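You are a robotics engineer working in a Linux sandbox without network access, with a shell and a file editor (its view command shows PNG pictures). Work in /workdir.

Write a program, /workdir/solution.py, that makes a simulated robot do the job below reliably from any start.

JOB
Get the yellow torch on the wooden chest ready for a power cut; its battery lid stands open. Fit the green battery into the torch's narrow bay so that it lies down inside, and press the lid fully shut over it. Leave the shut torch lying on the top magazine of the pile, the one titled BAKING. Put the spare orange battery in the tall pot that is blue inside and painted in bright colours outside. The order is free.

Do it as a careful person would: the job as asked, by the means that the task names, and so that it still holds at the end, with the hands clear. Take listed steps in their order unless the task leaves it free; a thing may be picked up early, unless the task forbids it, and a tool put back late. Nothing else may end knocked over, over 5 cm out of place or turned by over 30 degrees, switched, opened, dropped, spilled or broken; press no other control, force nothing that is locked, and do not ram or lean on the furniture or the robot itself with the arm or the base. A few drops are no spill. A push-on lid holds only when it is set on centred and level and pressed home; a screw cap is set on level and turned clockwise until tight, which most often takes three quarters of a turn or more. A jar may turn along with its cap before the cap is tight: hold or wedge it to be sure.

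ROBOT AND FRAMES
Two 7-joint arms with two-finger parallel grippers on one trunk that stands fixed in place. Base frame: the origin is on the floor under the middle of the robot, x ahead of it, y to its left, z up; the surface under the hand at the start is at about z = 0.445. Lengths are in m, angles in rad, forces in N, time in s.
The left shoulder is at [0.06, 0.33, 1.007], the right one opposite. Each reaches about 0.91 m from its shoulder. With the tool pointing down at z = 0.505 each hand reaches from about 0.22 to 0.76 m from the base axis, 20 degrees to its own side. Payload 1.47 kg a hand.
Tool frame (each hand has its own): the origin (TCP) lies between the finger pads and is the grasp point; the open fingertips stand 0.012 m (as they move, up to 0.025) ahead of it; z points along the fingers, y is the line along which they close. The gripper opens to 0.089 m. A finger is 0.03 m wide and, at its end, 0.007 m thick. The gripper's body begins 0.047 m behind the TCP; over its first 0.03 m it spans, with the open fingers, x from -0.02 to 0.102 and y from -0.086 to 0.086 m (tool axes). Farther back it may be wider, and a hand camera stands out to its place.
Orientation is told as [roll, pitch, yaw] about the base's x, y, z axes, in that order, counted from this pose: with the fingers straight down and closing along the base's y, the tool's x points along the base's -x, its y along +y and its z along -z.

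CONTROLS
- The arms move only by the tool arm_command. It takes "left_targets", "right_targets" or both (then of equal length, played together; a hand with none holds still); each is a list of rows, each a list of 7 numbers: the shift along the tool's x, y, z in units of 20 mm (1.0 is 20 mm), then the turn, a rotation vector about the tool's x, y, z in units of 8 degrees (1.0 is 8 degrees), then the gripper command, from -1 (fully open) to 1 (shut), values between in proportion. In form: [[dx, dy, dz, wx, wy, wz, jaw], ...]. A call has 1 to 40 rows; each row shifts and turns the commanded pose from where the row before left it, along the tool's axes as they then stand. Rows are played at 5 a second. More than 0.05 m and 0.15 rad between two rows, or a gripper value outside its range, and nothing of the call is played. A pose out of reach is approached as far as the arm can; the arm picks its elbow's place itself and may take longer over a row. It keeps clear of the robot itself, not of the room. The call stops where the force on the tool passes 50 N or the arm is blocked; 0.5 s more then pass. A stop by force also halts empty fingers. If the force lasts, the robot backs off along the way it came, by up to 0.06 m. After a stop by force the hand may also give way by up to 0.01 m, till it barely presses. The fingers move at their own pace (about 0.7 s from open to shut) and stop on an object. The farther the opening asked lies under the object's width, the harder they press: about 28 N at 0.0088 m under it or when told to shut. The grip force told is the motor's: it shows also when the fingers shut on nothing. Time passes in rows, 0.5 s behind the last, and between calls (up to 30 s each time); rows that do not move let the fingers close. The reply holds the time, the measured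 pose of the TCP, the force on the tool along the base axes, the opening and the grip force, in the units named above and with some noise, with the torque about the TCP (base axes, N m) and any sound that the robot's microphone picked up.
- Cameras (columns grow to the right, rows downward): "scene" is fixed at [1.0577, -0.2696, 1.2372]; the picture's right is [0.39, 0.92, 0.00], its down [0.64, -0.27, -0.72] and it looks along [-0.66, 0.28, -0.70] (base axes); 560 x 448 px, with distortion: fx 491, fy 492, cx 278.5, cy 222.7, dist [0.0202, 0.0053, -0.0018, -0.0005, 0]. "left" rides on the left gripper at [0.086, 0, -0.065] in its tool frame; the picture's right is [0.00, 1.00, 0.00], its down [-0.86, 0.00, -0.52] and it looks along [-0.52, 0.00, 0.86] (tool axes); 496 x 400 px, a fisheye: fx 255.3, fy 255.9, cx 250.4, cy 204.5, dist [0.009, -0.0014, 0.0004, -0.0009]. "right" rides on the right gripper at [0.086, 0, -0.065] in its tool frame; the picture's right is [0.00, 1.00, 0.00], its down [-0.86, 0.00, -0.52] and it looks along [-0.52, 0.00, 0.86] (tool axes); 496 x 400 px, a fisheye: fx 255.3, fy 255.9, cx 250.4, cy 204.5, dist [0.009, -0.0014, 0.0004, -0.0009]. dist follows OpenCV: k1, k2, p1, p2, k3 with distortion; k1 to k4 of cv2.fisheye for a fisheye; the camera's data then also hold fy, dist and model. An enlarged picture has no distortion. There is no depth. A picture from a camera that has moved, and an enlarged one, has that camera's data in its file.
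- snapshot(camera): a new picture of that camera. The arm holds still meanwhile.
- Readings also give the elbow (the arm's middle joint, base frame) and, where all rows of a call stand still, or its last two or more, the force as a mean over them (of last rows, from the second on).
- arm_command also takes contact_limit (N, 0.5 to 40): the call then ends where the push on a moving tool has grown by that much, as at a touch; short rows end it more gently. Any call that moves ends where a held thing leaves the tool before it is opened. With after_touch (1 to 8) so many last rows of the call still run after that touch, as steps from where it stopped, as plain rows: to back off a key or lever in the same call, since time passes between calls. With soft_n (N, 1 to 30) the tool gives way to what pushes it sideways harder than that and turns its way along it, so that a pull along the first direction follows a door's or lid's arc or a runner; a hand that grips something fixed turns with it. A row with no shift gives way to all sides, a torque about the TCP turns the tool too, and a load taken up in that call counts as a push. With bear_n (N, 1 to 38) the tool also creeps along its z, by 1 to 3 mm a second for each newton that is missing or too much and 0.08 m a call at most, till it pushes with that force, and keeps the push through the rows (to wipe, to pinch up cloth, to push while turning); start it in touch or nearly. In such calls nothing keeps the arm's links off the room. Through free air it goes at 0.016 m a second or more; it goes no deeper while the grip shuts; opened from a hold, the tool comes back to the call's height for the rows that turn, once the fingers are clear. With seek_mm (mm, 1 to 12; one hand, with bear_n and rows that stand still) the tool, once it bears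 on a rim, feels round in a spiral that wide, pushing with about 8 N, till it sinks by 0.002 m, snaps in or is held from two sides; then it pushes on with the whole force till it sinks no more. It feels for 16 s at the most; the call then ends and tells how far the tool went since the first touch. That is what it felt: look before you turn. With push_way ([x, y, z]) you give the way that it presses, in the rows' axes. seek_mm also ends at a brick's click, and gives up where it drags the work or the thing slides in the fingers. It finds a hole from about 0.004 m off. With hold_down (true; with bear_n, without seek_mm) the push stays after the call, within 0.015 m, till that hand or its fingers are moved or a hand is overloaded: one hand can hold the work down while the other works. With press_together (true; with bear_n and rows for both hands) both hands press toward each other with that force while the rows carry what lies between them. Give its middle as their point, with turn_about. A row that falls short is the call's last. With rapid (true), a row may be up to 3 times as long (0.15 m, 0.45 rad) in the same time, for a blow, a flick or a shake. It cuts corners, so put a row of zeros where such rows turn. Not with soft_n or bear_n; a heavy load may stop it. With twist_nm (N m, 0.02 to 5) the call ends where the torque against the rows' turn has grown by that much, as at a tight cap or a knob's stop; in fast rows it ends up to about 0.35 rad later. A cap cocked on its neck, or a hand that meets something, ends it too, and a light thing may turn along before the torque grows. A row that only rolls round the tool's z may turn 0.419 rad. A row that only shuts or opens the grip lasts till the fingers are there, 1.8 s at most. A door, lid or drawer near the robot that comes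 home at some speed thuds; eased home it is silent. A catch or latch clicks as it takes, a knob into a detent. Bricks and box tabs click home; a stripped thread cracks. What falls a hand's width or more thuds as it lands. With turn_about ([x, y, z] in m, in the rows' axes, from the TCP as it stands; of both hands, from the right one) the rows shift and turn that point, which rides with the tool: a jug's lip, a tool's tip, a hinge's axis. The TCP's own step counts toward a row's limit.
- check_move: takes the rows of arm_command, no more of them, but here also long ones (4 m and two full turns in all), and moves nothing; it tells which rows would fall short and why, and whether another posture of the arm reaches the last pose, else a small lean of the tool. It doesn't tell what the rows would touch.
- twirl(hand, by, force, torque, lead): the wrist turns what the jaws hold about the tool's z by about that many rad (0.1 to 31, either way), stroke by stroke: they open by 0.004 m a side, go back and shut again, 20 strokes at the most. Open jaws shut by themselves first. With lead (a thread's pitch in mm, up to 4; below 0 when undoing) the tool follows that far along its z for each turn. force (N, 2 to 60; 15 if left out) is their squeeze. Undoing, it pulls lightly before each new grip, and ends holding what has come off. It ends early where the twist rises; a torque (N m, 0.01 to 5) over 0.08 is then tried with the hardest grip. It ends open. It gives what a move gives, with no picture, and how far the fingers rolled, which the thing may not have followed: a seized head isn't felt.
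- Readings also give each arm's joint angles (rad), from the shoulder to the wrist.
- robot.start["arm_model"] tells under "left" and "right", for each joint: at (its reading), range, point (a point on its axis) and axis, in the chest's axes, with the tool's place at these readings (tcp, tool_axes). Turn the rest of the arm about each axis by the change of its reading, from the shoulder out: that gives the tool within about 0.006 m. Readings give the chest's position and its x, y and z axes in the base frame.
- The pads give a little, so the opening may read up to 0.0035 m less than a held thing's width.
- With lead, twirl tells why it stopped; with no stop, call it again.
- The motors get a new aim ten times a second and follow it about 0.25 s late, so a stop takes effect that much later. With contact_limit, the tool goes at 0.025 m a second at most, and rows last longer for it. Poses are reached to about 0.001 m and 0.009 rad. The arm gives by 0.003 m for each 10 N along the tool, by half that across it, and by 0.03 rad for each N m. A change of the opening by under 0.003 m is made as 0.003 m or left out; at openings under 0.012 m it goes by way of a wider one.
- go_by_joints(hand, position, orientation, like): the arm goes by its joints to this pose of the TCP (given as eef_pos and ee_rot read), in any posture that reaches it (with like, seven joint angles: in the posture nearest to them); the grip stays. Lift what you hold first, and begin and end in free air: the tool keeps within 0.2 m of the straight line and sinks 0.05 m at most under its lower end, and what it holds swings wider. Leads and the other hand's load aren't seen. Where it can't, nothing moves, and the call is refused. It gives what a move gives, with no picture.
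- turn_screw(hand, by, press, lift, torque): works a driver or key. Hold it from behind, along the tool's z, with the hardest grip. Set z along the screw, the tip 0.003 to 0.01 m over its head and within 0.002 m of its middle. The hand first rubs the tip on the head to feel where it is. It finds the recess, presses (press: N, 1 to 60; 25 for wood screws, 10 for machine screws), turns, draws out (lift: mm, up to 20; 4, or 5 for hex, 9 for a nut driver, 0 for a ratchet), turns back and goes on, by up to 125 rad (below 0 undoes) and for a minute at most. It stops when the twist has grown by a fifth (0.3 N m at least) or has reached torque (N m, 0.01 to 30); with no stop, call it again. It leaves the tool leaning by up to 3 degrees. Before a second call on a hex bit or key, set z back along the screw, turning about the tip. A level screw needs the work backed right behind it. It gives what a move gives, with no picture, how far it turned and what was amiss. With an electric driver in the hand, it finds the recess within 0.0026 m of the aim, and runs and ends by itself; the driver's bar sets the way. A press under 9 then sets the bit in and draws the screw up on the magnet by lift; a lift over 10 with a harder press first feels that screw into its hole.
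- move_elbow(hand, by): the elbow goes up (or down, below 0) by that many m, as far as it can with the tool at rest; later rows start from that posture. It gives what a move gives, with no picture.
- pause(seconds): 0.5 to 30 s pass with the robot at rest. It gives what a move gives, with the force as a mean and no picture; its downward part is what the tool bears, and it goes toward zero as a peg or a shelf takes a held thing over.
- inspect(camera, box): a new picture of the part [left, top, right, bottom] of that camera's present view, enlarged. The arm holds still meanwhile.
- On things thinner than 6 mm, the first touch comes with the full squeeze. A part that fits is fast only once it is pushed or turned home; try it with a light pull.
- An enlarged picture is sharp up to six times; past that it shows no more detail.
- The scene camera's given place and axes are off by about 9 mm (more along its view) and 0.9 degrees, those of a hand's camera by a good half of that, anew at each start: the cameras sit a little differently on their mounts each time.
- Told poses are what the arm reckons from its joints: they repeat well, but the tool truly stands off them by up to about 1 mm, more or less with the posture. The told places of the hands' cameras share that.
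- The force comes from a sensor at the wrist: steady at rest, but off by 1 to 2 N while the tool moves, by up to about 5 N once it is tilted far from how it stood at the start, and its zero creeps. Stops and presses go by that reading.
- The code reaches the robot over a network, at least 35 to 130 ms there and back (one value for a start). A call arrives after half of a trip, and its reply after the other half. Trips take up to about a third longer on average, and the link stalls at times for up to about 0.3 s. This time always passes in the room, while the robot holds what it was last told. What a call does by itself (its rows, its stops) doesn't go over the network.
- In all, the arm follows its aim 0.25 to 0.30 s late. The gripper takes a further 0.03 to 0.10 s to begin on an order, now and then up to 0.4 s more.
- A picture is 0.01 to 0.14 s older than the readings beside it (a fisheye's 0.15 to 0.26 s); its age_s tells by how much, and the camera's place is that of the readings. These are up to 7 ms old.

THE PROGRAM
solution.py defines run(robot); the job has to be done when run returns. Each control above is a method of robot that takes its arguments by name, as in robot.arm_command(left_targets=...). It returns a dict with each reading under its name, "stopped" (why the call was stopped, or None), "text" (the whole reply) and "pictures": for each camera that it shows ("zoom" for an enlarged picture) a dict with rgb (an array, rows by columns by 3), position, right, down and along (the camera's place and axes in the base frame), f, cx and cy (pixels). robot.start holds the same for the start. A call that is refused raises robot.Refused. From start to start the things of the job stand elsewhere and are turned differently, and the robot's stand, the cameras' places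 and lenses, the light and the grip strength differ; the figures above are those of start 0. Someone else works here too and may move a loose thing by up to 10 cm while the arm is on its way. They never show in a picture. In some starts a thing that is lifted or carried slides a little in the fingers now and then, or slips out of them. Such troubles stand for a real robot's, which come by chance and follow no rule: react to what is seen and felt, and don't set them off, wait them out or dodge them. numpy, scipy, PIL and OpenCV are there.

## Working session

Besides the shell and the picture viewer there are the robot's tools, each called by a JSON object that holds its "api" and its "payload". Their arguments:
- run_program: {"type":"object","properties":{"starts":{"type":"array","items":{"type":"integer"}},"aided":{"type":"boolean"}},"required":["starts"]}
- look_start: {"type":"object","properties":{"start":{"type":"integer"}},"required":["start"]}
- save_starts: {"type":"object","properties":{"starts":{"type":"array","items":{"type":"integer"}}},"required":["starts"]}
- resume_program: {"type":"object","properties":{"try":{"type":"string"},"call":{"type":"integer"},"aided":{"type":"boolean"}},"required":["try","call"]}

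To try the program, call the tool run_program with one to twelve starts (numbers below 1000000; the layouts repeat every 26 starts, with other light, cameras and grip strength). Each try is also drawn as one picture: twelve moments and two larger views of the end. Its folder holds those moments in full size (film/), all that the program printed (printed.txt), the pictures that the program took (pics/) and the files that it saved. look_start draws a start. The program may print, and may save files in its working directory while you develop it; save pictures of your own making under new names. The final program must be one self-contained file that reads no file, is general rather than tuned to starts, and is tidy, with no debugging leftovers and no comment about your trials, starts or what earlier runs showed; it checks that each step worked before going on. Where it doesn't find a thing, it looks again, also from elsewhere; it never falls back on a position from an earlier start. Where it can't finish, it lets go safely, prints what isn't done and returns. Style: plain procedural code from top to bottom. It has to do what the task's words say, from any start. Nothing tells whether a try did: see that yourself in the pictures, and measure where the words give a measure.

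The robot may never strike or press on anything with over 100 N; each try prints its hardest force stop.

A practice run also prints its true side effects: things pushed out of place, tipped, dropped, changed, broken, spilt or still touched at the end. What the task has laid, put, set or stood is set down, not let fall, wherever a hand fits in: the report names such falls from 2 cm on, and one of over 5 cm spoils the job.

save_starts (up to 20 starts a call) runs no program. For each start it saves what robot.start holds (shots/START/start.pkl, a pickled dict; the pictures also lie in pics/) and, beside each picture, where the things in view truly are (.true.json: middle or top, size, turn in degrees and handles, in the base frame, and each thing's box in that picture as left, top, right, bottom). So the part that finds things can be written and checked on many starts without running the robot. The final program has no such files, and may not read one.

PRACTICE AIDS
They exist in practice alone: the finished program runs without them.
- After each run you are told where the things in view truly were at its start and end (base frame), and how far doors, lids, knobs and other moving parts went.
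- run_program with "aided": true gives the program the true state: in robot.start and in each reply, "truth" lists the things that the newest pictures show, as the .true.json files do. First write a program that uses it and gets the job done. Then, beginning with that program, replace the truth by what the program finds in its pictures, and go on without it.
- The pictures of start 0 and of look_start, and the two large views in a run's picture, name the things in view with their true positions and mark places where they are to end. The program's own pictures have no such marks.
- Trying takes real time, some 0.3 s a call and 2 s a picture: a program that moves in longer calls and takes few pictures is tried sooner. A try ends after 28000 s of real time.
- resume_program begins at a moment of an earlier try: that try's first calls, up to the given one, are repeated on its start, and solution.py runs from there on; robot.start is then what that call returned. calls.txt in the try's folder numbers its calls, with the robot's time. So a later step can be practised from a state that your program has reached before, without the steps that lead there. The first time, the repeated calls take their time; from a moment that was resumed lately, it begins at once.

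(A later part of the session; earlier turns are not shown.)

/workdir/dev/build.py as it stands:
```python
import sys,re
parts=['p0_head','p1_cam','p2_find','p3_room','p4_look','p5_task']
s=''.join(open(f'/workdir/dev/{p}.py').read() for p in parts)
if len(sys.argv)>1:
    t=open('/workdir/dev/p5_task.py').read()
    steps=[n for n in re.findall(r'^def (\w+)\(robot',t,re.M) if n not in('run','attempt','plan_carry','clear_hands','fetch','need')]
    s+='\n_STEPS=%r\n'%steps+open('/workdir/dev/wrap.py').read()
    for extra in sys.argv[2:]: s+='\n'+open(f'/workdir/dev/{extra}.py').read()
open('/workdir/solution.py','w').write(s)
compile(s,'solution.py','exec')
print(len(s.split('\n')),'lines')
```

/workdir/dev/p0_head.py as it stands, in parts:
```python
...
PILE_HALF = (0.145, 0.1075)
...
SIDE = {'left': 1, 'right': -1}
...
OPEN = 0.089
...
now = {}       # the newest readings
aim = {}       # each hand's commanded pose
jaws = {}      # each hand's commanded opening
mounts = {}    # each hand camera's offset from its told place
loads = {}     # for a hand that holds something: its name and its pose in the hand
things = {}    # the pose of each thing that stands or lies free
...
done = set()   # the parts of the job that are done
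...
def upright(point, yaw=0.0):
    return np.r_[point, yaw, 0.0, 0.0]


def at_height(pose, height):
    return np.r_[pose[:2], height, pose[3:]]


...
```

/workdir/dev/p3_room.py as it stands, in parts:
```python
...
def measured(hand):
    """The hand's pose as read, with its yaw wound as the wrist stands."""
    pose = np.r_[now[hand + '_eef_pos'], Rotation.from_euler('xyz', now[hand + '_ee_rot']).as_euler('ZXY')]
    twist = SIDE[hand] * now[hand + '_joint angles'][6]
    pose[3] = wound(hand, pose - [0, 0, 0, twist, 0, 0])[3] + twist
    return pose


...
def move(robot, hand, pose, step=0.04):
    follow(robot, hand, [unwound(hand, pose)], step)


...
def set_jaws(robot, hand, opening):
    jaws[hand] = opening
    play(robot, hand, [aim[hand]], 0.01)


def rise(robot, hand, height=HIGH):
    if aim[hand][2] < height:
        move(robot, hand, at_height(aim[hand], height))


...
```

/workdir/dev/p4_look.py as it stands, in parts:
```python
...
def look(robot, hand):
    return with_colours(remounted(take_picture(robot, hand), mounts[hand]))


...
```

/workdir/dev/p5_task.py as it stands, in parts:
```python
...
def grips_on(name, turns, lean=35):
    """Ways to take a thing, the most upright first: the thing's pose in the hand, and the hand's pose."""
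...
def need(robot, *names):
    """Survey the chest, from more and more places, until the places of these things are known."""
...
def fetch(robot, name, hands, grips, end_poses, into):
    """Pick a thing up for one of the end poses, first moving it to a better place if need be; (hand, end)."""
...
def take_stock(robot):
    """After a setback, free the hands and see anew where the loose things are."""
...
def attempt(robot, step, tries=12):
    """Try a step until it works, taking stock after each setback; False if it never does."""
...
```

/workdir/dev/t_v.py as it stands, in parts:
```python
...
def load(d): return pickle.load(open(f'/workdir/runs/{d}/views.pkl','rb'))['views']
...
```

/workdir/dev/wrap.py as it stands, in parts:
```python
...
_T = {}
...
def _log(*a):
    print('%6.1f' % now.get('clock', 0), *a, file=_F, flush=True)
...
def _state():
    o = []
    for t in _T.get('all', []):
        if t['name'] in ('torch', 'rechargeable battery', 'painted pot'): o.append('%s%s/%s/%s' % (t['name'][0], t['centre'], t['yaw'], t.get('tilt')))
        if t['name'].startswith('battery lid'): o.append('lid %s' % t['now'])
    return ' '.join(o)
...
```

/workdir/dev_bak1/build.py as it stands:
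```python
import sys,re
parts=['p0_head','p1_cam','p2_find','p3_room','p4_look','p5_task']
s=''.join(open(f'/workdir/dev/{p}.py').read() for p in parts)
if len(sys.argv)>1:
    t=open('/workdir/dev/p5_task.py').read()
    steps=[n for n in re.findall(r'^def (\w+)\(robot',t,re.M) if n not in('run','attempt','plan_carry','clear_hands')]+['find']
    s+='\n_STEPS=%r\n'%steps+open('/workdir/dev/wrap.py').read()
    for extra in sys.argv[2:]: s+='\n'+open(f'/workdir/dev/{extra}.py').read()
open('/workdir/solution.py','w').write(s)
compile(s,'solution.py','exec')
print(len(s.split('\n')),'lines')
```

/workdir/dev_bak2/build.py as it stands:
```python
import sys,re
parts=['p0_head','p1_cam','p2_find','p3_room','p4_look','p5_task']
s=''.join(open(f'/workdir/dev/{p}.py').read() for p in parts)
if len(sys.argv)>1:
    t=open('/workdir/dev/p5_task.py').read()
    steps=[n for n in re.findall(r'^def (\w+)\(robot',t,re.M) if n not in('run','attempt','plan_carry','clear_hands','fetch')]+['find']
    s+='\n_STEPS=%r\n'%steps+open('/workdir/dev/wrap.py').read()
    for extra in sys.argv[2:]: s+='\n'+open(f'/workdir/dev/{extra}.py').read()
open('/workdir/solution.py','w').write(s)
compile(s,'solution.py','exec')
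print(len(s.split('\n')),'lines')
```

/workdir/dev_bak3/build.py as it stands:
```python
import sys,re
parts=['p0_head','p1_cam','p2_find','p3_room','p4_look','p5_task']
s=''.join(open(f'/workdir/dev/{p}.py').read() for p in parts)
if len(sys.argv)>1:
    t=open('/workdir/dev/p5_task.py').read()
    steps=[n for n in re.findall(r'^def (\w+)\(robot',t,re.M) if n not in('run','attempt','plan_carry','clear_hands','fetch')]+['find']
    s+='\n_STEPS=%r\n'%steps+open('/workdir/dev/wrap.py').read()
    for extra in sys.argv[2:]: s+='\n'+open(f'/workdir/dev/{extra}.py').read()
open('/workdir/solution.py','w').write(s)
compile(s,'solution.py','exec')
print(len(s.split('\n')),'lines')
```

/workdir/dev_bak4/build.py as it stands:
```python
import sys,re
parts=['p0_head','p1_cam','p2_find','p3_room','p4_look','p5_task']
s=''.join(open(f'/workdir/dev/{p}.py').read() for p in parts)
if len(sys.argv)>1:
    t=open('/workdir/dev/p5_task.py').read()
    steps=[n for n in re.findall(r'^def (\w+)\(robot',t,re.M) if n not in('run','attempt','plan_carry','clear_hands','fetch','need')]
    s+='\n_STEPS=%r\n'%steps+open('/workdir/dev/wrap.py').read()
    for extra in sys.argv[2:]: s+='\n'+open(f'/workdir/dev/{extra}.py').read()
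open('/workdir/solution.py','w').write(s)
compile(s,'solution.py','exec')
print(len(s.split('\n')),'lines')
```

View /workdir/dev/m1.png

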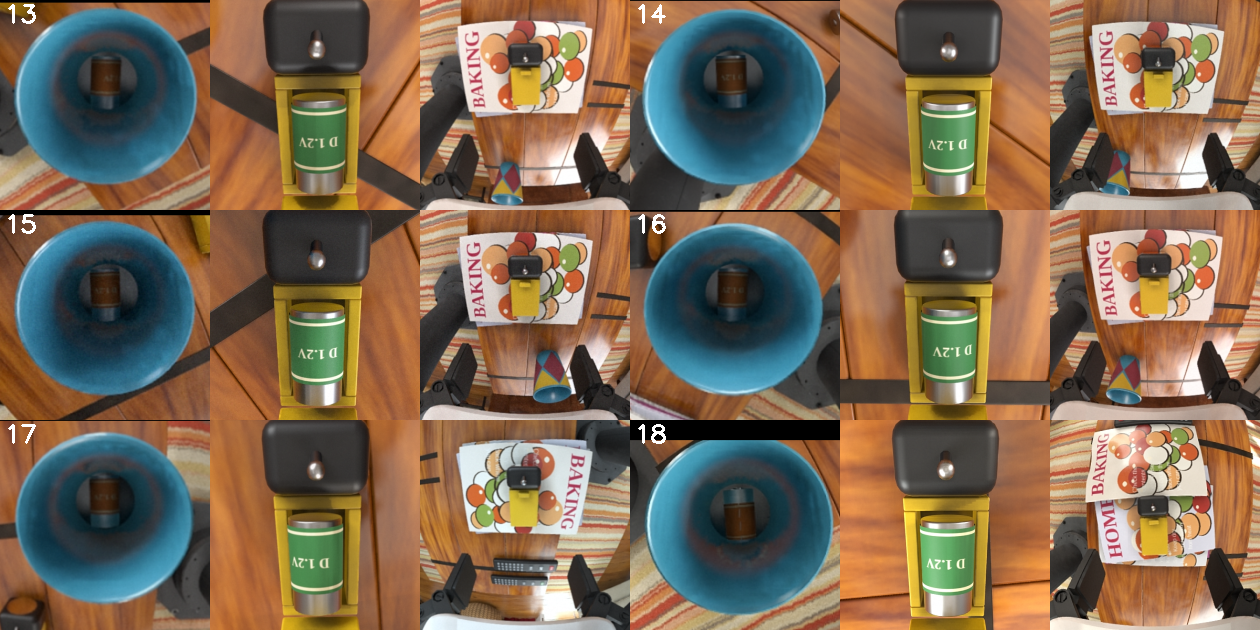

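{"api": "run_program", "payload": {"starts": [39,40,41,42,43,44,114,140], "aided": true}}

```text
start 39: the program ran to its end; ended at 262 s after 168 calls; force stops 0; side effects: none; picture: runs/036_start39/film.png
truly, at the start (base frame, m): rechargeable battery middle [0.538, 0.004, 0.461], turned -12.0 degrees; battery bay of the torch top [0.311, 0.012, 0.45], turned -147.0 degrees; battery lid of the torch middle [0.338, -0.029, 0.532], turned to 100.0 degrees (shut 0.0, open 100.0); torch middle [0.3, 0.029, 0.473], turned -147.0 degrees; magazine middle [0.4, 0.244, 0.479], turned 91.0 degrees; rechargeable battery middle [0.69, -0.179, 0.461], turned 139.0 degrees; painted pot middle [0.35, -0.162, 0.52], turned -117.0 degrees
truly, at the end (base frame, m): rechargeable battery middle [0.407, 0.224, 0.503], turned -178.0 degrees; battery bay of the torch top [0.404, 0.224, 0.487], turned -178.0 degrees; battery lid of the torch middle [0.404, 0.226, 0.528], turned to -0.0 degrees (shut 0.0, open 100.0); torch middle [0.404, 0.244, 0.51], turned -178.0 degrees; magazine middle [0.4, 0.244, 0.479], turned 91.0 degrees; painted pot middle [0.35, -0.162, 0.52], turned -117.0 degrees; disc player remote eject key middle [0.387, 0.59, 0.466], slid to -0.0 (shut 0.0, open 0.002); tv remote mute key middle [0.367, 0.5, 0.466], slid to -0.0 (shut 0.0, open 0.002); tv remote middle [0.385, 0.5, 0.455], turned 90.0 degrees; disc player remote middle [0.405, 0.59, 0.455], turned 90.0 degrees; disc player remote stop key middle [0.353, 0.59, 0.466], slid to -0.0 (shut 0.0, open 0.002); tv remote channel up key middle [0.333, 0.5, 0.466], slid to -0.0 (shut 0.0, open 0.002); disc player remote play key middle [0.317, 0.59, 0.466], slid to -0.0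 (shut 0.0, open 0.002); tv remote power key middle [0.297, 0.5, 0.466], slid to -0.0 (shut 0.0, open 0.002); torch switch middle [0.403, 0.283, 0.548], turned to -0.0 degrees (shut 0.0, open 50.0); magazine middle [0.4, 0.239, 0.471], turned 98.0 degrees
truly, parts that move: battery lid of the torch turns from 0 (shut) to 100 (open) degrees: 100 at the start, -0 to 100 on the way, -0 at the end; chest lid turns from 0 (shut) to 98 (open) degrees: -0 at the start, -0 to -0 on the way, -0 at the end; torch switch turns from 0 (shut) to 50 (open) degrees: -0 at the start, -0 to -0 on the way, -0 at the end; tv remote mute key slides from 0 (shut) to 2 (open) mm: -0 at the start, -0 to -0 on the way, -0 at the end; tv remote channel up key slides from 0 (shut) to 2 (open) mm: -0 at the start, -0 to -0 on the way, -0 at the end; disc player remote eject key slides from 0 (shut) to 2 (open) mm: -0 at the start, -0 to -0 on the way, -0 at the end; disc player remote stop key slides from 0 (shut) to 2 (open) mm: -0 at the start, -0 to -0 on the way, -0 at the end; disc player remote play key slides from 0 (shut) to 2 (open) mm: -0 at the start, -0 to -0 on the way, -0 at the end
The job is done.

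start 40: the program ran to its end; ended at 215 s after 149 calls; force stops 0; side effects: none; picture: runs/036_start40/film.png
truly, at the start (base frame, m): rechargeable battery middle [0.461, -0.087, 0.461], turned 45.0 degrees; battery bay of the torch top [0.552, 0.048, 0.45], turned 124.0 degrees; battery lid of the torch middle [0.512, 0.02, 0.532], turned to 100.0 degrees (shut 0.0, open 100.0); torch middle [0.569, 0.059, 0.473], turned 124.0 degrees; magazine middle [0.435, 0.347, 0.479], turned 91.0 degrees; rechargeable battery middle [0.404, -0.184, 0.461], turned 112.0 degrees; painted pot middle [0.312, -0.006, 0.52], turned 99.0 degrees; torch switch middle [0.601, 0.081, 0.51], turned to -0.0 degrees (shut 0.0, open 50.0); magazine middle [0.435, 0.342, 0.471], turned 98.0 degrees; magazine middle [0.435, 0.34, 0.464], turned 90.0 degrees; magazine middle [0.435, 0.347, 0.456], turned 96.0 degrees; chest lid middle [0.49, 0.24, 0.428], turned to -0.0 degrees (shut 0.0, open 98.0); magazine middle [0.435, 0.343, 0.449], turned 94.0 degrees
truly, at the end (base frame, m): rechargeable battery middle [0.44, 0.328, 0.503], turned -179.0 degrees; battery bay of the torch top [0.44, 0.328, 0.487], turned -179.0 degrees; battery lid of the torch middle [0.44, 0.33, 0.528], turned to -0.0 degrees (shut 0.0, open 100.0); torch middle [0.44, 0.348, 0.51], turned -179.0 degrees; magazine middle [0.435, 0.347, 0.479], turned 91.0 degrees; painted pot middle [0.312, -0.006, 0.52], turned 99.0 degrees; torch switch middle [0.439, 0.387, 0.548], turned to -0.0 degrees (shut 0.0, open 50.0); tv remote mute key middle [0.402, 0.603, 0.466], slid to -0.0 (shut 0.0, open 0.002); tv remote middle [0.42, 0.603, 0.455], turned 90.0 degrees; tv remote channel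 up key middle [0.368, 0.603, 0.466], slid to -0.0 (shut 0.0, open 0.002); tv remote power key middle [0.332, 0.603, 0.466], slid to -0.0 (shut 0.0, open 0.002); disc player remote eject key middle [0.422, 0.693, 0.466], slid to -0.0 (shut 0.0, open 0.002); disc player remote stop key middle [0.388, 0.693, 0.466], slid to -0.0 (shut 0.0, open 0.002); disc player remote middle [0.44, 0.693, 0.455], turned 90.0 degrees; magazine middle [0.435, 0.342, 0.471], turned 98.0 degrees; magazine middle [0.435, 0.34, 0.464], turned 90.0 degrees
truly, parts that move: battery lid of the torch turns from 0 (shut) to 100 (open) degrees: 100 at the start, -0 to 100 on the way, -0 at the end; torch switch turns from 0 (shut) to 50 (open) degrees: -0 at the start, -0 to -0 on the way, -0 at the end; chest lid turns from 0 (shut) to 98 (open) degrees: -0 at the start, -0 to -0 on the way, -0 at the end; tv remote mute key slides from 0 (shut) to 2 (open) mm: -0 at the start, -0 to -0 on the way, -0 at the end; tv remote channel up key slides from 0 (shut) to 2 (open) mm: -0 at the start, -0 to -0 on the way, -0 at the end; tv remote power key slides from 0 (shut) to 2 (open) mm: -0 at the start, -0 to -0 on the way, -0 at the end; disc player remote eject key slides from 0 (shut) to 2 (open) mm: -0 at the start, -0 to -0 on the way, -0 at the end; disc player remote stop key slides from 0 (shut) to 2 (open) mm: -0 at the start, -0 to -0 on the way, -0 at the end
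The job is done.

start 41: the program ran to its end; ended at 247 s after 165 calls; force stops 0; side effects: none; picture: runs/036_start41/film.png
truly, at the start (base frame, m): rechargeable battery middle [0.668, -0.162, 0.461], turned -167.0 degrees; battery bay of the torch top [0.642, -0.003, 0.45], turned 168.0 degrees; battery lid of the torch middle [0.632, -0.051, 0.532], turned to 100.0 degrees (shut 0.0, open 100.0); torch middle [0.647, 0.017, 0.473], turned 168.0 degrees; magazine middle [0.387, 0.244, 0.479], turned 91.0 degrees; rechargeable battery middle [0.588, -0.213, 0.461], turned 163.0 degrees; painted pot middle [0.479, -0.032, 0.52], turned 170.0 degrees; torch switch middle [0.655, 0.055, 0.51], turned to -0.0 degrees (shut 0.0, open 50.0); magazine middle [0.387, 0.239, 0.471], turned 98.0 degrees; magazine middle [0.387, 0.237, 0.464], turned 90.0 degrees; chest lid middle [0.49, 0.19, 0.428], turned to -0.0 degrees (shut 0.0, open 98.0)
truly, at the end (base frame, m): rechargeable battery middle [0.391, 0.224, 0.503], turned -178.0 degrees; battery bay of the torch top [0.389, 0.224, 0.487], turned -178.0 degrees; battery lid of the torch middle [0.389, 0.225, 0.528], turned to -0.0 degrees (shut 0.0, open 100.0); torch middle [0.388, 0.244, 0.51], turned -178.0 degrees; magazine middle [0.387, 0.244, 0.479], turned 91.0 degrees; rechargeable battery middle [0.477, -0.032, 0.465], turned 151.0 degrees; painted pot middle [0.479, -0.032, 0.52], turned 170.0 degrees; tv remote mute key middle [0.354, 0.5, 0.466], slid to -0.0 (shut 0.0, open 0.002); tv remote middle [0.372, 0.5, 0.455], turned 90.0 degrees; tv remote channel up key middle [0.32, 0.5, 0.466], slid to -0.0 (shut 0.0, open 0.002); tv remote power key middle [0.284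, 0.5, 0.466], slid to -0.0 (shut 0.0, open 0.002); torch switch middle [0.387, 0.282, 0.548], turned to -0.0 degrees (shut 0.0, open 50.0); magazine middle [0.387, 0.239, 0.471], turned 98.0 degrees; magazine middle [0.387, 0.237, 0.464], turned 90.0 degrees; magazine middle [0.387, 0.244, 0.456], turned 96.0 degrees; magazine middle [0.387, 0.24, 0.449], turned 94.0 degrees
truly, parts that move: battery lid of the torch turns from 0 (shut) to 100 (open) degrees: 100 at the start, -0 to 100 on the way, -0 at the end; torch switch turns from 0 (shut) to 50 (open) degrees: -0 at the start, -0 to -0 on the way, -0 at the end; chest lid turns from 0 (shut) to 98 (open) degrees: -0 at the start, -0 to -0 on the way, -0 at the end; tv remote mute key slides from 0 (shut) to 2 (open) mm: -0 at the start, -0 to -0 on the way, -0 at the end; tv remote channel up key slides from 0 (shut) to 2 (open) mm: -0 at the start, -0 to -0 on the way, -0 at the end; disc player remote eject key slides from 0 (shut) to 2 (open) mm: -0 at the start, -0 to -0 on the way, -0 at the end; disc player remote stop key slides from 0 (shut) to 2 (open) mm: -0 at the start, -0 to -0 on the way, -0 at the end; disc player remote play key slides from 0 (shut) to 2 (open) mm: -0 at the start, -0 to -0 on the way, -0 at the end
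The job is done.

start 42: the program ran to its end; ended at 321 s after 206 calls; force stops 0; side effects: none; picture: runs/036_start42/film.png
truly, at the start (base frame, m): rechargeable battery middle [0.724, -0.204, 0.461], turned -100.0 degrees; battery bay of the torch top [0.578, -0.009, 0.45], turned -64.0 degrees; battery lid of the torch middle [0.622, 0.013, 0.532], turned to 100.0 degrees (shut 0.0, open 100.0); torch middle [0.56, -0.017, 0.473], turned -64.0 degrees; magazine middle [0.485, 0.292, 0.479], turned 91.0 degrees; rechargeable battery middle [0.696, -0.278, 0.461], turned -56.0 degrees; painted pot middle [0.393, -0.031, 0.52], turned 48.0 degrees; magazine middle [0.485, 0.287, 0.471], turned 98.0 degrees; torch switch middle [0.525, -0.034, 0.51], turned to -0.0 degrees (shut 0.0, open 50.0); magazine middle [0.485, 0.285, 0.464], turned 90.0 degrees; chest lid middle [0.54, 0.19, 0.428], turned to -0.0 degrees (shut 0.0, open 98.0); magazine middle [0.485, 0.292, 0.456], turned 96.0 degrees; magazine middle [0.485, 0.288, 0.449], turned 94.0 degrees
truly, at the end (base frame, m): rechargeable battery middle [0.491, 0.31, 0.503], turned 1.0 degrees; battery bay of the torch top [0.488, 0.31, 0.487], turned 1.0 degrees; battery lid of the torch middle [0.488, 0.309, 0.528], turned to -0.0 degrees (shut 0.0, open 100.0); torch middle [0.488, 0.29, 0.51], turned 1.0 degrees; magazine middle [0.485, 0.292, 0.479], turned 91.0 degrees; painted pot middle [0.393, -0.031, 0.52], turned 48.0 degrees; tv remote mute key middle [0.452, 0.548, 0.466], slid to -0.0 (shut 0.0, open 0.002); tv remote channel up key middle [0.418, 0.548, 0.466], slid to -0.0 (shut 0.0, open 0.002); tv remote middle [0.47, 0.548, 0.455], turned 90.0 degrees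; tv remote power key middle [0.382, 0.548, 0.466], slid to -0.0 (shut 0.0, open 0.002); disc player remote eject key middle [0.472, 0.638, 0.466], slid to -0.0 (shut 0.0, open 0.002); disc player remote stop key middle [0.438, 0.638, 0.466], slid to -0.0 (shut 0.0, open 0.002); disc player remote play key middle [0.402, 0.638, 0.466], slid to -0.0 (shut 0.0, open 0.002); disc player remote middle [0.49, 0.638, 0.455], turned 90.0 degrees; torch switch middle [0.489, 0.252, 0.548], turned to -0.0 degrees (shut 0.0, open 50.0); magazine middle [0.485, 0.287, 0.471], turned 98.0 degrees
truly, parts that move: battery lid of the torch turns from 0 (shut) to 100 (open) degrees: 100 at the start, -0 to 100 on the way, -0 at the end; torch switch turns from 0 (shut) to 50 (open) degrees: -0 at the start, -0 to -0 on the way, -0 at the end; chest lid turns from 0 (shut) to 98 (open) degrees: -0 at the start, -0 to -0 on the way, -0 at the end; tv remote mute key slides from 0 (shut) to 2 (open) mm: -0 at the start, -0 to -0 on the way, -0 at the end; tv remote channel up key slides from 0 (shut) to 2 (open) mm: -0 at the start, -0 to -0 on the way, -0 at the end; tv remote power key slides from 0 (shut) to 2 (open) mm: -0 at the start, -0 to -0 on the way, -0 at the end; disc player remote eject key slides from 0 (shut) to 2 (open) mm: -0 at the start, -0 to -0 on the way, -0 at the end; disc player remote stop key slides from 0 (shut) to 2 (open) mm: -0 at the start, -0 to -0 on the way, -0 at the end
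fit_green: the torch is not where it was
The job is done.

start 43: the program ran to its end; ended at 209 s after 150 calls; force stops 0; side effects: none; picture: runs/036_start43/film.png
truly, at the start (base frame, m): rechargeable battery middle [0.71, -0.048, 0.461], turned 12.0 degrees; battery bay of the torch top [0.5, -0.036, 0.45], turned -7.0 degrees; battery lid of the torch middle [0.506, 0.013, 0.532], turned to 100.0 degrees (shut 0.0, open 100.0); torch middle [0.498, -0.056, 0.473], turned -7.0 degrees; magazine middle [0.407, 0.194, 0.479], turned 91.0 degrees; rechargeable battery middle [0.691, -0.224, 0.461], turned 9.0 degrees; painted pot middle [0.369, -0.252, 0.52], turned -13.0 degrees; torch switch middle [0.493, -0.094, 0.51], turned to -0.0 degrees (shut 0.0, open 50.0); chest lid middle [0.54, 0.14, 0.428], turned to -0.0 degrees (shut 0.0, open 98.0); magazine middle [0.407, 0.189, 0.471], turned 98.0 degrees; magazine middle [0.407, 0.187, 0.464], turned 90.0 degrees; magazine middle [0.407, 0.194, 0.456], turned 96.0 degrees; magazine middle [0.407, 0.19, 0.449], turned 94.0 degrees
truly, at the end (base frame, m): rechargeable battery middle [0.41, 0.214, 0.504], turned 2.0 degrees; battery bay of the torch top [0.408, 0.214, 0.487], turned 3.0 degrees; battery lid of the torch middle [0.408, 0.212, 0.528], turned to -0.0 degrees (shut 0.0, open 100.0); torch middle [0.409, 0.194, 0.51], turned 3.0 degrees; magazine middle [0.407, 0.194, 0.479], turned 91.0 degrees; painted pot middle [0.369, -0.252, 0.52], turned -13.0 degrees; disc player remote eject key middle [0.394, 0.54, 0.466], slid to -0.0 (shut 0.0, open 0.002); disc player remote middle [0.412, 0.54, 0.455], turned 90.0 degrees; disc player remote stop key middle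 [0.36, 0.54, 0.466], slid to -0.0 (shut 0.0, open 0.002); tv remote mute key middle [0.374, 0.45, 0.466], slid to -0.0 (shut 0.0, open 0.002); tv remote middle [0.392, 0.45, 0.455], turned 90.0 degrees; disc player remote play key middle [0.324, 0.54, 0.466], slid to -0.0 (shut 0.0, open 0.002); tv remote channel up key middle [0.34, 0.45, 0.466], slid to -0.0 (shut 0.0, open 0.002); tv remote power key middle [0.304, 0.45, 0.466], slid to -0.0 (shut 0.0, open 0.002); torch switch middle [0.411, 0.155, 0.548], turned to -0.0 degrees (shut 0.0, open 50.0); magazine middle [0.407, 0.189, 0.471], turned 98.0 degrees
truly, parts that move: battery lid of the torch turns from 0 (shut) to 100 (open) degrees: 100 at the start, -0 to 100 on the way, -0 at the end; torch switch turns from 0 (shut) to 50 (open) degrees: -0 at the start, -0 to -0 on the way, -0 at the end; chest lid turns from 0 (shut) to 98 (open) degrees: -0 at the start, -0 to -0 on the way, -0 at the end; tv remote mute key slides from 0 (shut) to 2 (open) mm: -0 at the start, -0 to -0 on the way, -0 at the end; tv remote channel up key slides from 0 (shut) to 2 (open) mm: -0 at the start, -0 to -0 on the way, -0 at the end; tv remote power key slides from 0 (shut) to 2 (open) mm: -0 at the start, -0 to -0 on the way, -0 at the end; disc player remote eject key slides from 0 (shut) to 2 (open) mm: -0 at the start, -0 to -0 on the way, -0 at the end; disc player remote stop key slides from 0 (shut) to 2 (open) mm: -0 at the start, -0 to -0 on the way, -0 at the end
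The job is done.

start 44: the program ran to its end; ended at 290 s after 201 calls; force stops 0; side effects: none; picture: runs/036_start44/film.png
truly, at the start (base frame, m): rechargeable battery middle [0.678, -0.061, 0.461], turned -55.0 degrees; battery bay of the torch top [0.587, -0.243, 0.45], turned -95.0 degrees; battery lid of the torch middle [0.636, -0.248, 0.532], turned to 100.0 degrees (shut 0.0, open 100.0); torch middle [0.567, -0.242, 0.473], turned -95.0 degrees; magazine middle [0.485, 0.26, 0.479], turned 91.0 degrees; rechargeable battery middle [0.342, -0.16, 0.461], turned -25.0 degrees; painted pot middle [0.345, -0.318, 0.52], turned 114.0 degrees; torch switch middle [0.529, -0.238, 0.51], turned to -0.0 degrees (shut 0.0, open 50.0)
truly, at the end (base frame, m): rechargeable battery middle [0.481, 0.28, 0.503], turned 0.0 degrees; battery bay of the torch top [0.483, 0.28, 0.487], turned 1.0 degrees; battery lid of the torch middle [0.483, 0.279, 0.528], turned to -0.0 degrees (shut 0.0, open 100.0); torch middle [0.484, 0.26, 0.51], turned 1.0 degrees; magazine middle [0.485, 0.26, 0.479], turned 91.0 degrees; painted pot middle [0.345, -0.318, 0.52], turned 114.0 degrees; tv remote mute key middle [0.452, 0.516, 0.466], slid to -0.0 (shut 0.0, open 0.002); tv remote channel up key middle [0.418, 0.516, 0.466], slid to -0.0 (shut 0.0, open 0.002); disc player remote eject key middle [0.472, 0.606, 0.466], slid to -0.0 (shut 0.0, open 0.002); disc player remote stop key middle [0.438, 0.606, 0.466], slid to -0.0 (shut 0.0, open 0.002); tv remote middle [0.47, 0.516, 0.455], turned 90.0 degrees; tv remote power key middle [0.382, 0.516, 0.466], slid to -0.0 (shut 0.0, open 0.002); disc player remote play key middle [0.402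, 0.606, 0.466], slid to -0.0 (shut 0.0, open 0.002); disc player remote middle [0.49, 0.606, 0.455], turned 90.0 degrees; torch switch middle [0.485, 0.221, 0.548], turned to -0.0 degrees (shut 0.0, open 50.0); magazine middle [0.485, 0.255, 0.471], turned 98.0 degrees
truly, parts that move: battery lid of the torch turns from 0 (shut) to 100 (open) degrees: 100 at the start, -0 to 100 on the way, -0 at the end; torch switch turns from 0 (shut) to 50 (open) degrees: -0 at the start, -0 to -0 on the way, -0 at the end; chest lid turns from 0 (shut) to 98 (open) degrees: -0 at the start, -0 to -0 on the way, -0 at the end; tv remote mute key slides from 0 (shut) to 2 (open) mm: -0 at the start, -0 to -0 on the way, -0 at the end; tv remote channel up key slides from 0 (shut) to 2 (open) mm: -0 at the start, -0 to -0 on the way, -0 at the end; disc player remote eject key slides from 0 (shut) to 2 (open) mm: -0 at the start, -0 to -0 on the way, -0 at the end; disc player remote stop key slides from 0 (shut) to 2 (open) mm: -0 at the start, -0 to -0 on the way, -0 at the end; tv remote power key slides from 0 (shut) to 2 (open) mm: -0 at the start, -0 to -0 on the way, -0 at the end
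lay_torch: the torch slipped out of the fingers
The job is done.

start 114: the program ran to its end; ended at 354 s after 226 calls; force stops 0; side effects: none; picture: runs/036_start114/film.png
truly, at the start (base frame, m): rechargeable battery middle [0.535, -0.227, 0.461], turned -129.0 degrees; battery bay of the torch top [0.589, -0.084, 0.45], turned -74.0 degrees; battery lid of the torch middle [0.636, -0.07, 0.532], turned to 100.0 degrees (shut 0.0, open 100.0); torch middle [0.57, -0.089, 0.473], turned -74.0 degrees; magazine middle [0.535, 0.166, 0.479], turned 91.0 degrees; rechargeable battery middle [0.719, -0.144, 0.461], turned -125.0 degrees; painted pot middle [0.414, -0.181, 0.52], turned 92.0 degrees; magazine middle [0.535, 0.161, 0.471], turned 98.0 degrees; magazine middle [0.535, 0.159, 0.464], turned 90.0 degrees; magazine middle [0.535, 0.166, 0.456], turned 96.0 degrees; magazine middle [0.535, 0.162, 0.449], turned 94.0 degrees; chest lid middle [0.59, 0.19, 0.428], turned to -0.0 degrees (shut 0.0, open 98.0)
truly, at the end (base frame, m): rechargeable battery middle [0.531, 0.184, 0.503], turned 3.0 degrees; battery bay of the torch top [0.534, 0.184, 0.487], turned 3.0 degrees; battery lid of the torch middle [0.534, 0.182, 0.528], turned to -0.0 degrees (shut 0.0, open 100.0); torch middle [0.535, 0.164, 0.51], turned 3.0 degrees; magazine middle [0.535, 0.166, 0.479], turned 91.0 degrees; painted pot middle [0.414, -0.181, 0.52], turned 92.0 degrees; disc player remote play key middle [0.452, 0.512, 0.466], slid to -0.0 (shut 0.0, open 0.002); disc player remote stop key middle [0.488, 0.512, 0.466], slid to -0.0 (shut 0.0, open 0.002); disc player remote eject key middle [0.522, 0.512, 0.466], slid to -0.0 (shut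 0.0, open 0.002); tv remote channel up key middle [0.468, 0.422, 0.466], slid to -0.0 (shut 0.0, open 0.002); tv remote power key middle [0.432, 0.422, 0.466], slid to -0.0 (shut 0.0, open 0.002); disc player remote middle [0.54, 0.512, 0.455], turned 90.0 degrees; tv remote mute key middle [0.502, 0.422, 0.466], slid to -0.0 (shut 0.0, open 0.002); tv remote middle [0.52, 0.422, 0.455], turned 90.0 degrees; torch switch middle [0.537, 0.125, 0.548], turned to -0.0 degrees (shut 0.0, open 50.0)
truly, parts that move: battery lid of the torch turns from 0 (shut) to 100 (open) degrees: 100 at the start, -0 to 100 on the way, -0 at the end; chest lid turns from 0 (shut) to 98 (open) degrees: -0 at the start, -0 to -0 on the way, -0 at the end; torch switch turns from 0 (shut) to 50 (open) degrees: -0 at the start, -0 to -0 on the way, -0 at the end; tv remote mute key slides from 0 (shut) to 2 (open) mm: -0 at the start, -0 to -0 on the way, -0 at the end; tv remote channel up key slides from 0 (shut) to 2 (open) mm: -0 at the start, -0 to -0 on the way, -0 at the end; tv remote power key slides from 0 (shut) to 2 (open) mm: -0 at the start, -0 to -0 on the way, -0 at the end; disc player remote play key slides from 0 (shut) to 2 (open) mm: -0 at the start, -0 to -0 on the way, -0 at the end; disc player remote stop key slides from 0 (shut) to 2 (open) mm: -0 at the start, -0 to -0 on the way, -0 at the end
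fit_green: the fingers met something beside the torch
The job is done.

start 140: the program ran to its end; ended at 289 s after 189 calls; force stops 0; side effects: none; picture: runs/036_start140/film.png
truly, at the start (base frame, m): rechargeable battery middle [0.535, -0.227, 0.461], turned -129.0 degrees; battery bay of the torch top [0.589, -0.084, 0.45], turned -74.0 degrees; battery lid of the torch middle [0.636, -0.07, 0.532], turned to 100.0 degrees (shut 0.0, open 100.0); torch middle [0.57, -0.089, 0.473], turned -74.0 degrees; magazine middle [0.535, 0.166, 0.479], turned 91.0 degrees; rechargeable battery middle [0.719, -0.144, 0.461], turned -125.0 degrees; painted pot middle [0.414, -0.181, 0.52], turned 92.0 degrees; magazine middle [0.535, 0.161, 0.471], turned 98.0 degrees; magazine middle [0.535, 0.159, 0.464], turned 90.0 degrees; magazine middle [0.535, 0.166, 0.456], turned 96.0 degrees; magazine middle [0.535, 0.162, 0.449], turned 94.0 degrees
truly, at the end (base frame, m): rechargeable battery middle [0.533, 0.185, 0.503], turned 3.0 degrees; battery bay of the torch top [0.536, 0.186, 0.487], turned 3.0 degrees; battery lid of the torch middle [0.536, 0.184, 0.528], turned to -0.0 degrees (shut 0.0, open 100.0); torch middle [0.537, 0.166, 0.51], turned 3.0 degrees; magazine middle [0.535, 0.166, 0.479], turned 91.0 degrees; painted pot middle [0.414, -0.181, 0.52], turned 92.0 degrees; disc player remote play key middle [0.452, 0.512, 0.466], slid to -0.0 (shut 0.0, open 0.002); disc player remote stop key middle [0.488, 0.512, 0.466], slid to -0.0 (shut 0.0, open 0.002); disc player remote eject key middle [0.522, 0.512, 0.466], slid to -0.0 (shut 0.0, open 0.002); tv remote channel up key middle [0.468, 0.422, 0.466], slid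 to -0.0 (shut 0.0, open 0.002); tv remote power key middle [0.432, 0.422, 0.466], slid to -0.0 (shut 0.0, open 0.002); disc player remote middle [0.54, 0.512, 0.455], turned 90.0 degrees; tv remote mute key middle [0.502, 0.422, 0.466], slid to -0.0 (shut 0.0, open 0.002); tv remote middle [0.52, 0.422, 0.455], turned 90.0 degrees; torch switch middle [0.539, 0.127, 0.548], turned to -0.0 degrees (shut 0.0, open 50.0)
truly, parts that move: battery lid of the torch turns from 0 (shut) to 100 (open) degrees: 100 at the start, -0 to 100 on the way, -0 at the end; chest lid turns from 0 (shut) to 98 (open) degrees: -0 at the start, -0 to -0 on the way, -0 at the end; torch switch turns from 0 (shut) to 50 (open) degrees: -0 at the start, -0 to -0 on the way, -0 at the end; tv remote mute key slides from 0 (shut) to 2 (open) mm: -0 at the start, -0 to -0 on the way, -0 at the end; tv remote channel up key slides from 0 (shut) to 2 (open) mm: -0 at the start, -0 to -0 on the way, -0 at the end; tv remote power key slides from 0 (shut) to 2 (open) mm: -0 at the start, -0 to -0 on the way, -0 at the end; disc player remote play key slides from 0 (shut) to 2 (open) mm: -0 at the start, -0 to -0 on the way, -0 at the end; disc player remote stop key slides from 0 (shut) to 2 (open) mm: -0 at the start, -0 to -0 on the way, -0 at the end
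The job is done.
```

```bash
cd /workdir; grep -n -B16 -m1 "!! grasp" runs/036_start114/log.txt | cut -c1-215; echo; grep -n -B7 -m1 "!!" runs/036_start42/log.txt | cut -c1-215; echo;  grep -n -B3 -m1 "!!" runs/036_start44/log.txt | cut -c1-215; grep -c "check:" runs/036*/log.txt
```

```text
63-  86.3 == come_over_torch
64-  86.3 == relay torch
65-  86.3   plan torch ('right', '[8.0 0.0 46.6 | -0.0 0.0 0.0]', 'end', '[568.0 -80.0 491.6 | -0.0 0.0 0.0]') 0.1s
66-  86.3 == pick_up right torch
67-  86.3 == approach right torch
68-  94.0    #64 r n33 [576.3 -88.9 660.6 | 16.1 0.1 0.0] F [0.0, 0.4, 0.1] w 0.0888 q(-15,63,46,97,-60,48,-136) 
69-  95.2    #66 truth r[0.535, -0.227, 0.461]/-129.0/0 lid 100.0 t[0.57, -0.089, 0.473]/-74.0/0 r[0.414, -0.182, 0.465]/-116.0/36 p[0.414, -0.181, 0.52]/92.0/0
70-  95.2   search green 1 1.00 [535.6 -224.1 460.7 | 321.1 0.0 0.0] err(-1.4 2.6 -0.3 | 0.1) tilt 0 0.1s
71-  95.2   search torch 1 0.95 [566.4 -87.1 445.0 | 15.9 0.0 0.0] err(-2.9 2.8 0.0 | -0.1) tilt 0 0.1s
72-  96.8    #67 r n3 [573.7 -84.0 576.4 | 16.0 0.1 0.1] F [-0.1, 0.4, -0.2] w 0.084 q(-9,73,40,90,-64,43,-135) 
73-  98.0    #69 truth r[0.535, -0.227, 0.461]/-129.0/0 lid 100.0 t[0.57, -0.089, 0.473]/-74.0/0 r[0.414, -0.182, 0.465]/-116.0/36 p[0.414, -0.181, 0.52]/92.0/0
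74-  98.0   search green 1 0.92 [535.8 -223.2 460.7 | 323.0 0.0 0.0] err(-1.8 3.5 -0.3 | 2.0) tilt 0 0.1s
75-  98.0   search torch 1 0.88 [566.0 -86.4 445.0 | 16.9 0.0 0.0] err(-3.2 3.6 0.0 | 0.9) tilt 0 0.1s
76-  99.0    #70 r n1 [574.1 -83.3 561.9 | 17.0 0.1 -0.1] F [0.1, 0.0, 0.0] w 0.084 q(-9,76,40,88,-67,43,-135) 
77-  99.0 == grasp right torch
78- 101.8    #71 r n18 [573.9 -83.5 530.1 | 16.9 -0.2 -0.3] F [0.2, 0.1, 0.2] w 0.084 q(-7,80,37,84,-67,41,-135) stopped in row 11 (right hand): the force on the tool changed by as much as was asked; the
79: 101.8 !! grasp the fingers met something beside the torch

69- 100.7    #65 r n38 [566.6 -18.5 659.9 | 25.3 20.2 -6.0] F [-0.4, 0.3, 0.1] w 0.0887 q(-20,73,53,97,-55,36,-153) 
70- 101.9    #67 truth r[0.724, -0.204, 0.461]/-100.0/0 lid 100.0 t[0.56, -0.017, 0.473]/-64.0/0 r[0.393, -0.034, 0.465]/33.0/0 p[0.393, -0.031, 0.52]/48.0/0
71- 101.9   search green 1 0.77 [726.7 -203.8 460.7 | 352.5 0.0 0.0] err(2.6 0.6 -0.3 | 2.5) tilt 0 0.1s
72- 101.9   search torch 1 0.92 [558.7 -18.5 445.0 | 24.8 0.0 0.0] err(-1.8 -0.8 0.0 | -1.2) tilt 0 0.1s
73- 103.4    #68 r n3 [567.4 -20.9 567.1 | 25.0 20.0 -6.2] F [-0.3, 0.0, 0.4] w 0.084 q(-15,83,46,88,-58,30,-155) 
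74- 104.7    #70 truth r[0.724, -0.204, 0.461]/-100.0/0 lid 100.0 t[0.574, 0.05, 0.473]/-80.0/0 r[0.393, -0.034, 0.465]/33.0/0 p[0.393, -0.031, 0.52]/48.0/0
75- 104.7   search torch 1 0.85 [574.1 47.1 445.0 | 12.2 0.0 0.0] err(-0.4 -2.9 0.0 | 2.2) tilt 0 0.1s
76: 104.7 !! approach the torch is not where it was

146- 180.7    #133 r n4 [582.6 -241.9 501.3 | -8.1 4.6 22.0] F [-0.4, -0.4, -2.4] w 0.0552 q(-17,87,34,67,-36,58,-153) 
147- 180.7 == carry_low right
148- 184.4    #135 r n24 [548.6 -59.1 525.2 | -55.3 2.2 21.6] F [-0.5, -0.7, 0.4] w 0.0201 q(-7,80,33,87,-28,29,-97) stopped in row 14 (right hand): the held thing left the tool; the commanded pose is now th
149: 186.0 !! carry_low the torch slipped out of the fingers
runs/036_start114/log.txt:1
runs/036_start140/log.txt:0
runs/036_start39/log.txt:0
runs/036_start40/log.txt:0
runs/036_start41/log.txt:0
runs/036_start42/log.txt:0
runs/036_start43/log.txt:0
runs/036_start44/log.txt:0
```

```bash
cd /workdir; sed -n 80,125p runs/036_start114/log.txt | cut -c1-215 | grep -v " r n"; sed -n 78p runs/036_start114/log.txt; grep -A12 "== grasp right torch" runs/036_start140/log.txt | cut -c1-200 | head -14
```

```text
 101.8 !! pick_up the fingers met something beside the torch
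 101.8 !! relay the fingers met something beside the torch
 101.8 !! come_over_torch the fingers met something beside the torch
 101.8 !! fit_green the fingers met something beside the torch
 101.8 == take_stock
 101.8 == park_hands
 101.8 == let_go right
 109.8    #76 joints r [459.5 -530.7 720.2 | -177.6 -0.3 0.0] q(-48,26,19,133,-20,24,-15) None
 116.5    #80 truth r[0.535, -0.227, 0.461]/-129.0/0 lid 100.0 t[0.634, -0.102, 0.473]/-67.0/0 r[0.414, -0.182, 0.465]/-116.0/36 p[0.414, -0.181, 0.52]/92.0/0
 121.2    #84 truth r[0.535, -0.227, 0.461]/-129.0/0 lid 100.0 t[0.634, -0.102, 0.473]/-67.0/0 r[0.414, -0.182, 0.465]/-116.0/36 p[0.414, -0.181, 0.52]/92.0/0
 126.2    #88 truth r[0.535, -0.227, 0.461]/-129.0/0 lid 100.0 t[0.634, -0.102, 0.473]/-67.0/0 r[0.414, -0.182, 0.465]/-116.0/36 p[0.414, -0.181, 0.52]/92.0/0
 130.5    #92 truth r[0.535, -0.227, 0.461]/-129.0/0 lid 100.0 t[0.634, -0.102, 0.473]/-67.0/0 r[0.414, -0.182, 0.465]/-116.0/36 p[0.414, -0.181, 0.52]/92.0/0
 130.5   search pot 4 0.96 [413.3 -180.9 595.0 | 0.0 0.0 0.0] err(0.7 -0.1 75.0 | 178.0) tilt 0 0.1s
 130.5   search torch 4 0.87 [630.7 -104.7 445.0 | 23.0 0.0 0.0] err(-4.1 -1.2 0.0 | -0.0) tilt 0 0.3s
 130.5   search green 4 0.98 [534.8 -224.7 460.7 | 321.1 0.0 0.0] err(-1.6 1.7 -0.3 | 0.1) tilt 0 0.2s
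 130.5 == fit_green
 130.5 == come_over_torch
 130.5 == relay torch
 130.5   plan torch ('right', '[8.0 0.0 46.6 | -0.0 0.0 0.0]', 'end', '[568.0 -80.0 491.6 | -0.0 0.0 0.0]') 0.1s
 130.5 == pick_up right torch
 130.5 == approach right torch
 142.2    #98 truth r[0.535, -0.227, 0.461]/-129.0/0 lid 100.0 t[0.634, -0.102, 0.473]/-67.0/0 r[0.414, -0.182, 0.465]/-116.0/36 p[0.414, -0.181, 0.52]/92.0/0
 142.2   search green 1 0.96 [539.5 -219.6 460.7 | 318.7 0.0 0.0] err(-1.2 8.6 -0.3 | -2.3) tilt 0 0.1s
 142.2   search torch 1 0.94 [631.2 -100.6 445.0 | 23.0 0.0 0.0] err(-2.0 2.4 0.0 | -0.0) tilt 0 0.1s
 144.9    #101 truth r[0.535, -0.227, 0.461]/-129.0/0 lid 100.0 t[0.634, -0.102, 0.473]/-67.0/0 r[0.414, -0.182, 0.465]/-116.0/36 p[0.414, -0.181, 0.52]/92.0/0
 144.9   search torch 1 0.88 [630.6 -99.8 445.0 | 23.9 0.0 0.0] err(-2.3 3.3 0.0 | 0.9) tilt 0 0.1s
 146.0 == grasp right torch
 153.3 == put_down right
 153.3 == carry_low right
 101.8    #71 r n18 [573.9 -83.5 530.1 | 16.9 -0.2 -0.3] F [0.2, 0.1, 0.2] w 0.084 q(-7,80,37,84,-67,41,-135) stopped in row 11 (right hand): the force on the tool changed by as much as was asked; the
  99.0 == grasp right torch
 103.2    #71 r n18 [575.6 -85.9 491.1 | 16.7 0.1 0.1] F [-0.2, 0.1, 0.1] w 0.0837 q(-4,86,35,78,-67,39,-137) 
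 104.9    #72 r n1 [576.0 -85.4 492.1 | 17.0 0.1 -0.1] F [-0.7, -0.4, 2.6] w 0.0551 q(-4,86,35,78,-67,39,-137) 
 106.3    #73 r n4 [574.9 -85.5 516.6 | 17.0 0.1 0.0] F [-0.3, 0.2, -1.6] w 0.0551 q(-6,82,37,82,-68,40,-136) 
 106.3 == put_down right
 106.3 == carry_low right
 108.2    #75 r n6 [567.5 -80.2 536.2 | 0.1 0.0 0.1] F [0.4, 0.4, -1.6] w 0.0551 q(-6,78,36,86,-65,39,-118) 
 114.0    #76 r n36 [568.2 -80.6 492.2 | 0.2 0.1 -0.1] F [-0.4, 0.1, 0.6] w 0.0551 q(-3,84,33,79,-65,37,-119) stopped in row 26 (right hand): the force on the tool changed by as much as was asked; the
 115.2 == let_go right
 116.2    #78 r n1 [567.5 -79.8 492.2 | 0.1 0.1 -0.1] F [-0.1, 0.1, 0.1] w 0.0845 q(-3,84,33,80,-65,37,-119) 
 117.6    #79 r n4 [567.0 -80.1 531.8 | 0.1 0.0 -0.1] F [0.1, 0.0, -0.1] w 0.0845 q(-5,78,35,86,-64,38,-118) 
 119.2    #80 r n4 [567.1 -79.7 659.8 | 0.2 0.1 -0.1] F [0.0, 0.0, -0.1] w 0.0845 q(-12,61,44,98,-58,46,-120) 
 120.7    #82 r n3 [594.8 -79.3 659.6 | 0.2 0.1 -0.1] F [-0.1, 0.2, -0.1] w 0.0889 q(-11,64,44,92,-56,48,-123) 
```

```bash
cd /workdir; grep -n -B3 -A14 "== lay_torch" runs/036_start43/log.txt | cut -c1-170; cat > dev/mk_x.py <<'E'
"""mk_x.py RUN CALL BODYFILE -> dev/x_tmp.py: restores the state known at the last look before CALL"""
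import pickle,sys,numpy as np
d=pickle.load(open(f'/workdir/runs/{sys.argv[1]}/views.pkl','rb'))
v=[v for v in d['views'] if v['call']<=int(sys.argv[2])][-1]
m={k:x.tolist() for k,x in d['mounts'].items()}; t={k:x.tolist() for k,x in v['things'].items()}
open('/workdir/dev/x_tmp.py','w').write(f'''
def _run(robot):
    now.update(robot.pause(seconds=0.5))
    for hand in SIDE: aim[hand], jaws[hand] = measured(hand), OPEN
    mounts.update({{k:np.array(v) for k,v in {m}.items()}})
    things.update({{k:np.array(v) for k,v in {t}.items()}})
    done.update({sorted(v['done'])})
'''+''.join('    '+l for l in open(sys.argv[3])))
E
cat > dev/b_edge.txt <<'E'
done.add('lid')
home = things['torch'].copy()
for d, turn in ((-0.05, 0), (-0.02, 0), (-0.005, 0), (-0.05, 1), (-0.02, 1), (-0.005, 1), (0.015, 0), (0.015, 1)):
    _log('#### drop', d, turn)
    try:
        need(robot, 'torch')
        pile = things['pile']
        goal = upright([pile[0] + 0.05, pile[1] - PILE_HALF[1] + d, pile[2]], np.pi / 2 + turn * np.pi)
        hand, end = fetch(robot, 'torch', ['left', 'right'], grips_on('torch', [0.0, np.pi], 22), partial(holding, [goal]), 'pile')
        move(robot, hand, at_height(aim[hand], end[2] + 0.047))
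        move(robot, hand, at_height(end, end[2] + 0.047))
        loads.pop(hand); set_jaws(robot, hand, 0.066); now.update(robot.pause(seconds=1.0))
        rise(robot, hand); jaws[hand] = OPEN; move(robot, hand, at_height(aim[hand], 0.72)); v = look(robot, hand)
        _log('#### result', d, turn, _state(), [(t['centre'], t['yaw']) for t in _T['all'] if t['name'] == 'magazine'][:1])
        take_stock(robot)
    except RuntimeError as e:
        _log('#### err', e); take_stock(robot)
attempt(robot, lay_torch, 3); attempt(robot, park_hands, 3)
E
```

```text
130- 160.6    #120 r n17 [498.5 -54.4 529.6 | -278.9 -0.2 -0.1] F [-0.1, 0.5, 0.6] w 0.0 q(36,64,-3,103,10,14,124) stopped in row 16 (right hand): the force on the tool c
131- 163.6    #121 r n22 [498.7 -55.0 525.3 | -279.0 -0.2 0.2] F [-0.7, 0.0, 2.4] w 0.0 q(36,64,-3,102,10,14,124) stopped in row 12 (right hand): the force on the tool ch
132- 165.1    #122 r n4 [497.8 -55.2 660.2 | -279.1 -0.3 0.1] F [0.0, 0.2, -0.4] w 0.0 q(39,42,-7,115,10,23,124) 
133: 165.1 == lay_torch
134- 166.2    #123 r n2 [497.7 -55.9 719.3 | -279.0 -0.3 0.2] F [0.1, -0.1, -0.6] w 0.0 q(41,33,-9,117,9,30,125) 
135- 169.7    #124 joints r [459.6 -529.5 719.6 | -177.6 -0.1 -0.1] q(-48,26,19,133,-20,24,-14) None
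136- 169.7   plan torch ('left', '[8.0 0.0 31.6 | -0.0 0.0 0.0]', 'end', '[407.1 203.5 514.1 | 92.8 0.0 0.0]') 0.0s
137- 169.7 == pick_up left torch
138- 169.7 == approach left torch
139- 173.8    #127 l n17 [500.4 -48.1 661.2 | 81.4 0.2 0.3] F [0.3, 0.6, 0.1] w 0.0889 q(11,57,34,96,-44,41,-31) 
140- 175.0    #129 truth r[0.504, -0.034, 0.466]/-8.0/24 lid -0.0 t[0.499, -0.053, 0.473]/-7.0/0 r[0.365, -0.251, 0.465]/1.0/0 p[0.369, -0.252, 0.52]/-13.0/0
141- 175.0   search torch 1 0.92 [500.8 -52.5 445.0 | 80.6 0.0 0.0] err(0.7 -1.7 0.0 | -2.4) tilt 0 0.1s
142- 176.4    #130 l n3 [503.0 -44.3 562.7 | 80.5 -0.3 -0.2] F [0.5, 0.5, 0.4] w 0.084 q(16,71,28,87,-50,35,-30) 
143- 177.5    #132 truth r[0.504, -0.034, 0.466]/-8.0/24 lid -0.0 t[0.499, -0.053, 0.473]/-7.0/0 r[0.365, -0.251, 0.465]/1.0/0 p[0.369, -0.252, 0.52]/-13.0/0
144- 177.5   search torch 1 0.87 [497.7 -51.8 445.0 | 83.9 0.0 0.0] err(1.1 1.4 0.0 | 0.9) tilt 0 0.1s
145- 178.5    #133 l n1 [499.7 -43.8 547.8 | 84.0 -0.2 -0.1] F [0.0, 0.2, 0.2] w 0.084 q(17,72,26,86,-50,34,-27) 
146- 178.5 == grasp left torch
147- 182.7    #134 l n18 [499.0 -43.4 477.1 | 83.9 -0.2 -0.1] F [0.3, 0.4, 0.2] w 0.084 q(20,84,23,75,-50,31,-28) 
```

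```bash
cd /workdir; python dev/mk_x.py 036_start43 122 dev/b_edge.txt && python dev/build.py dev x_tmp
```

```text
1558 lines
```

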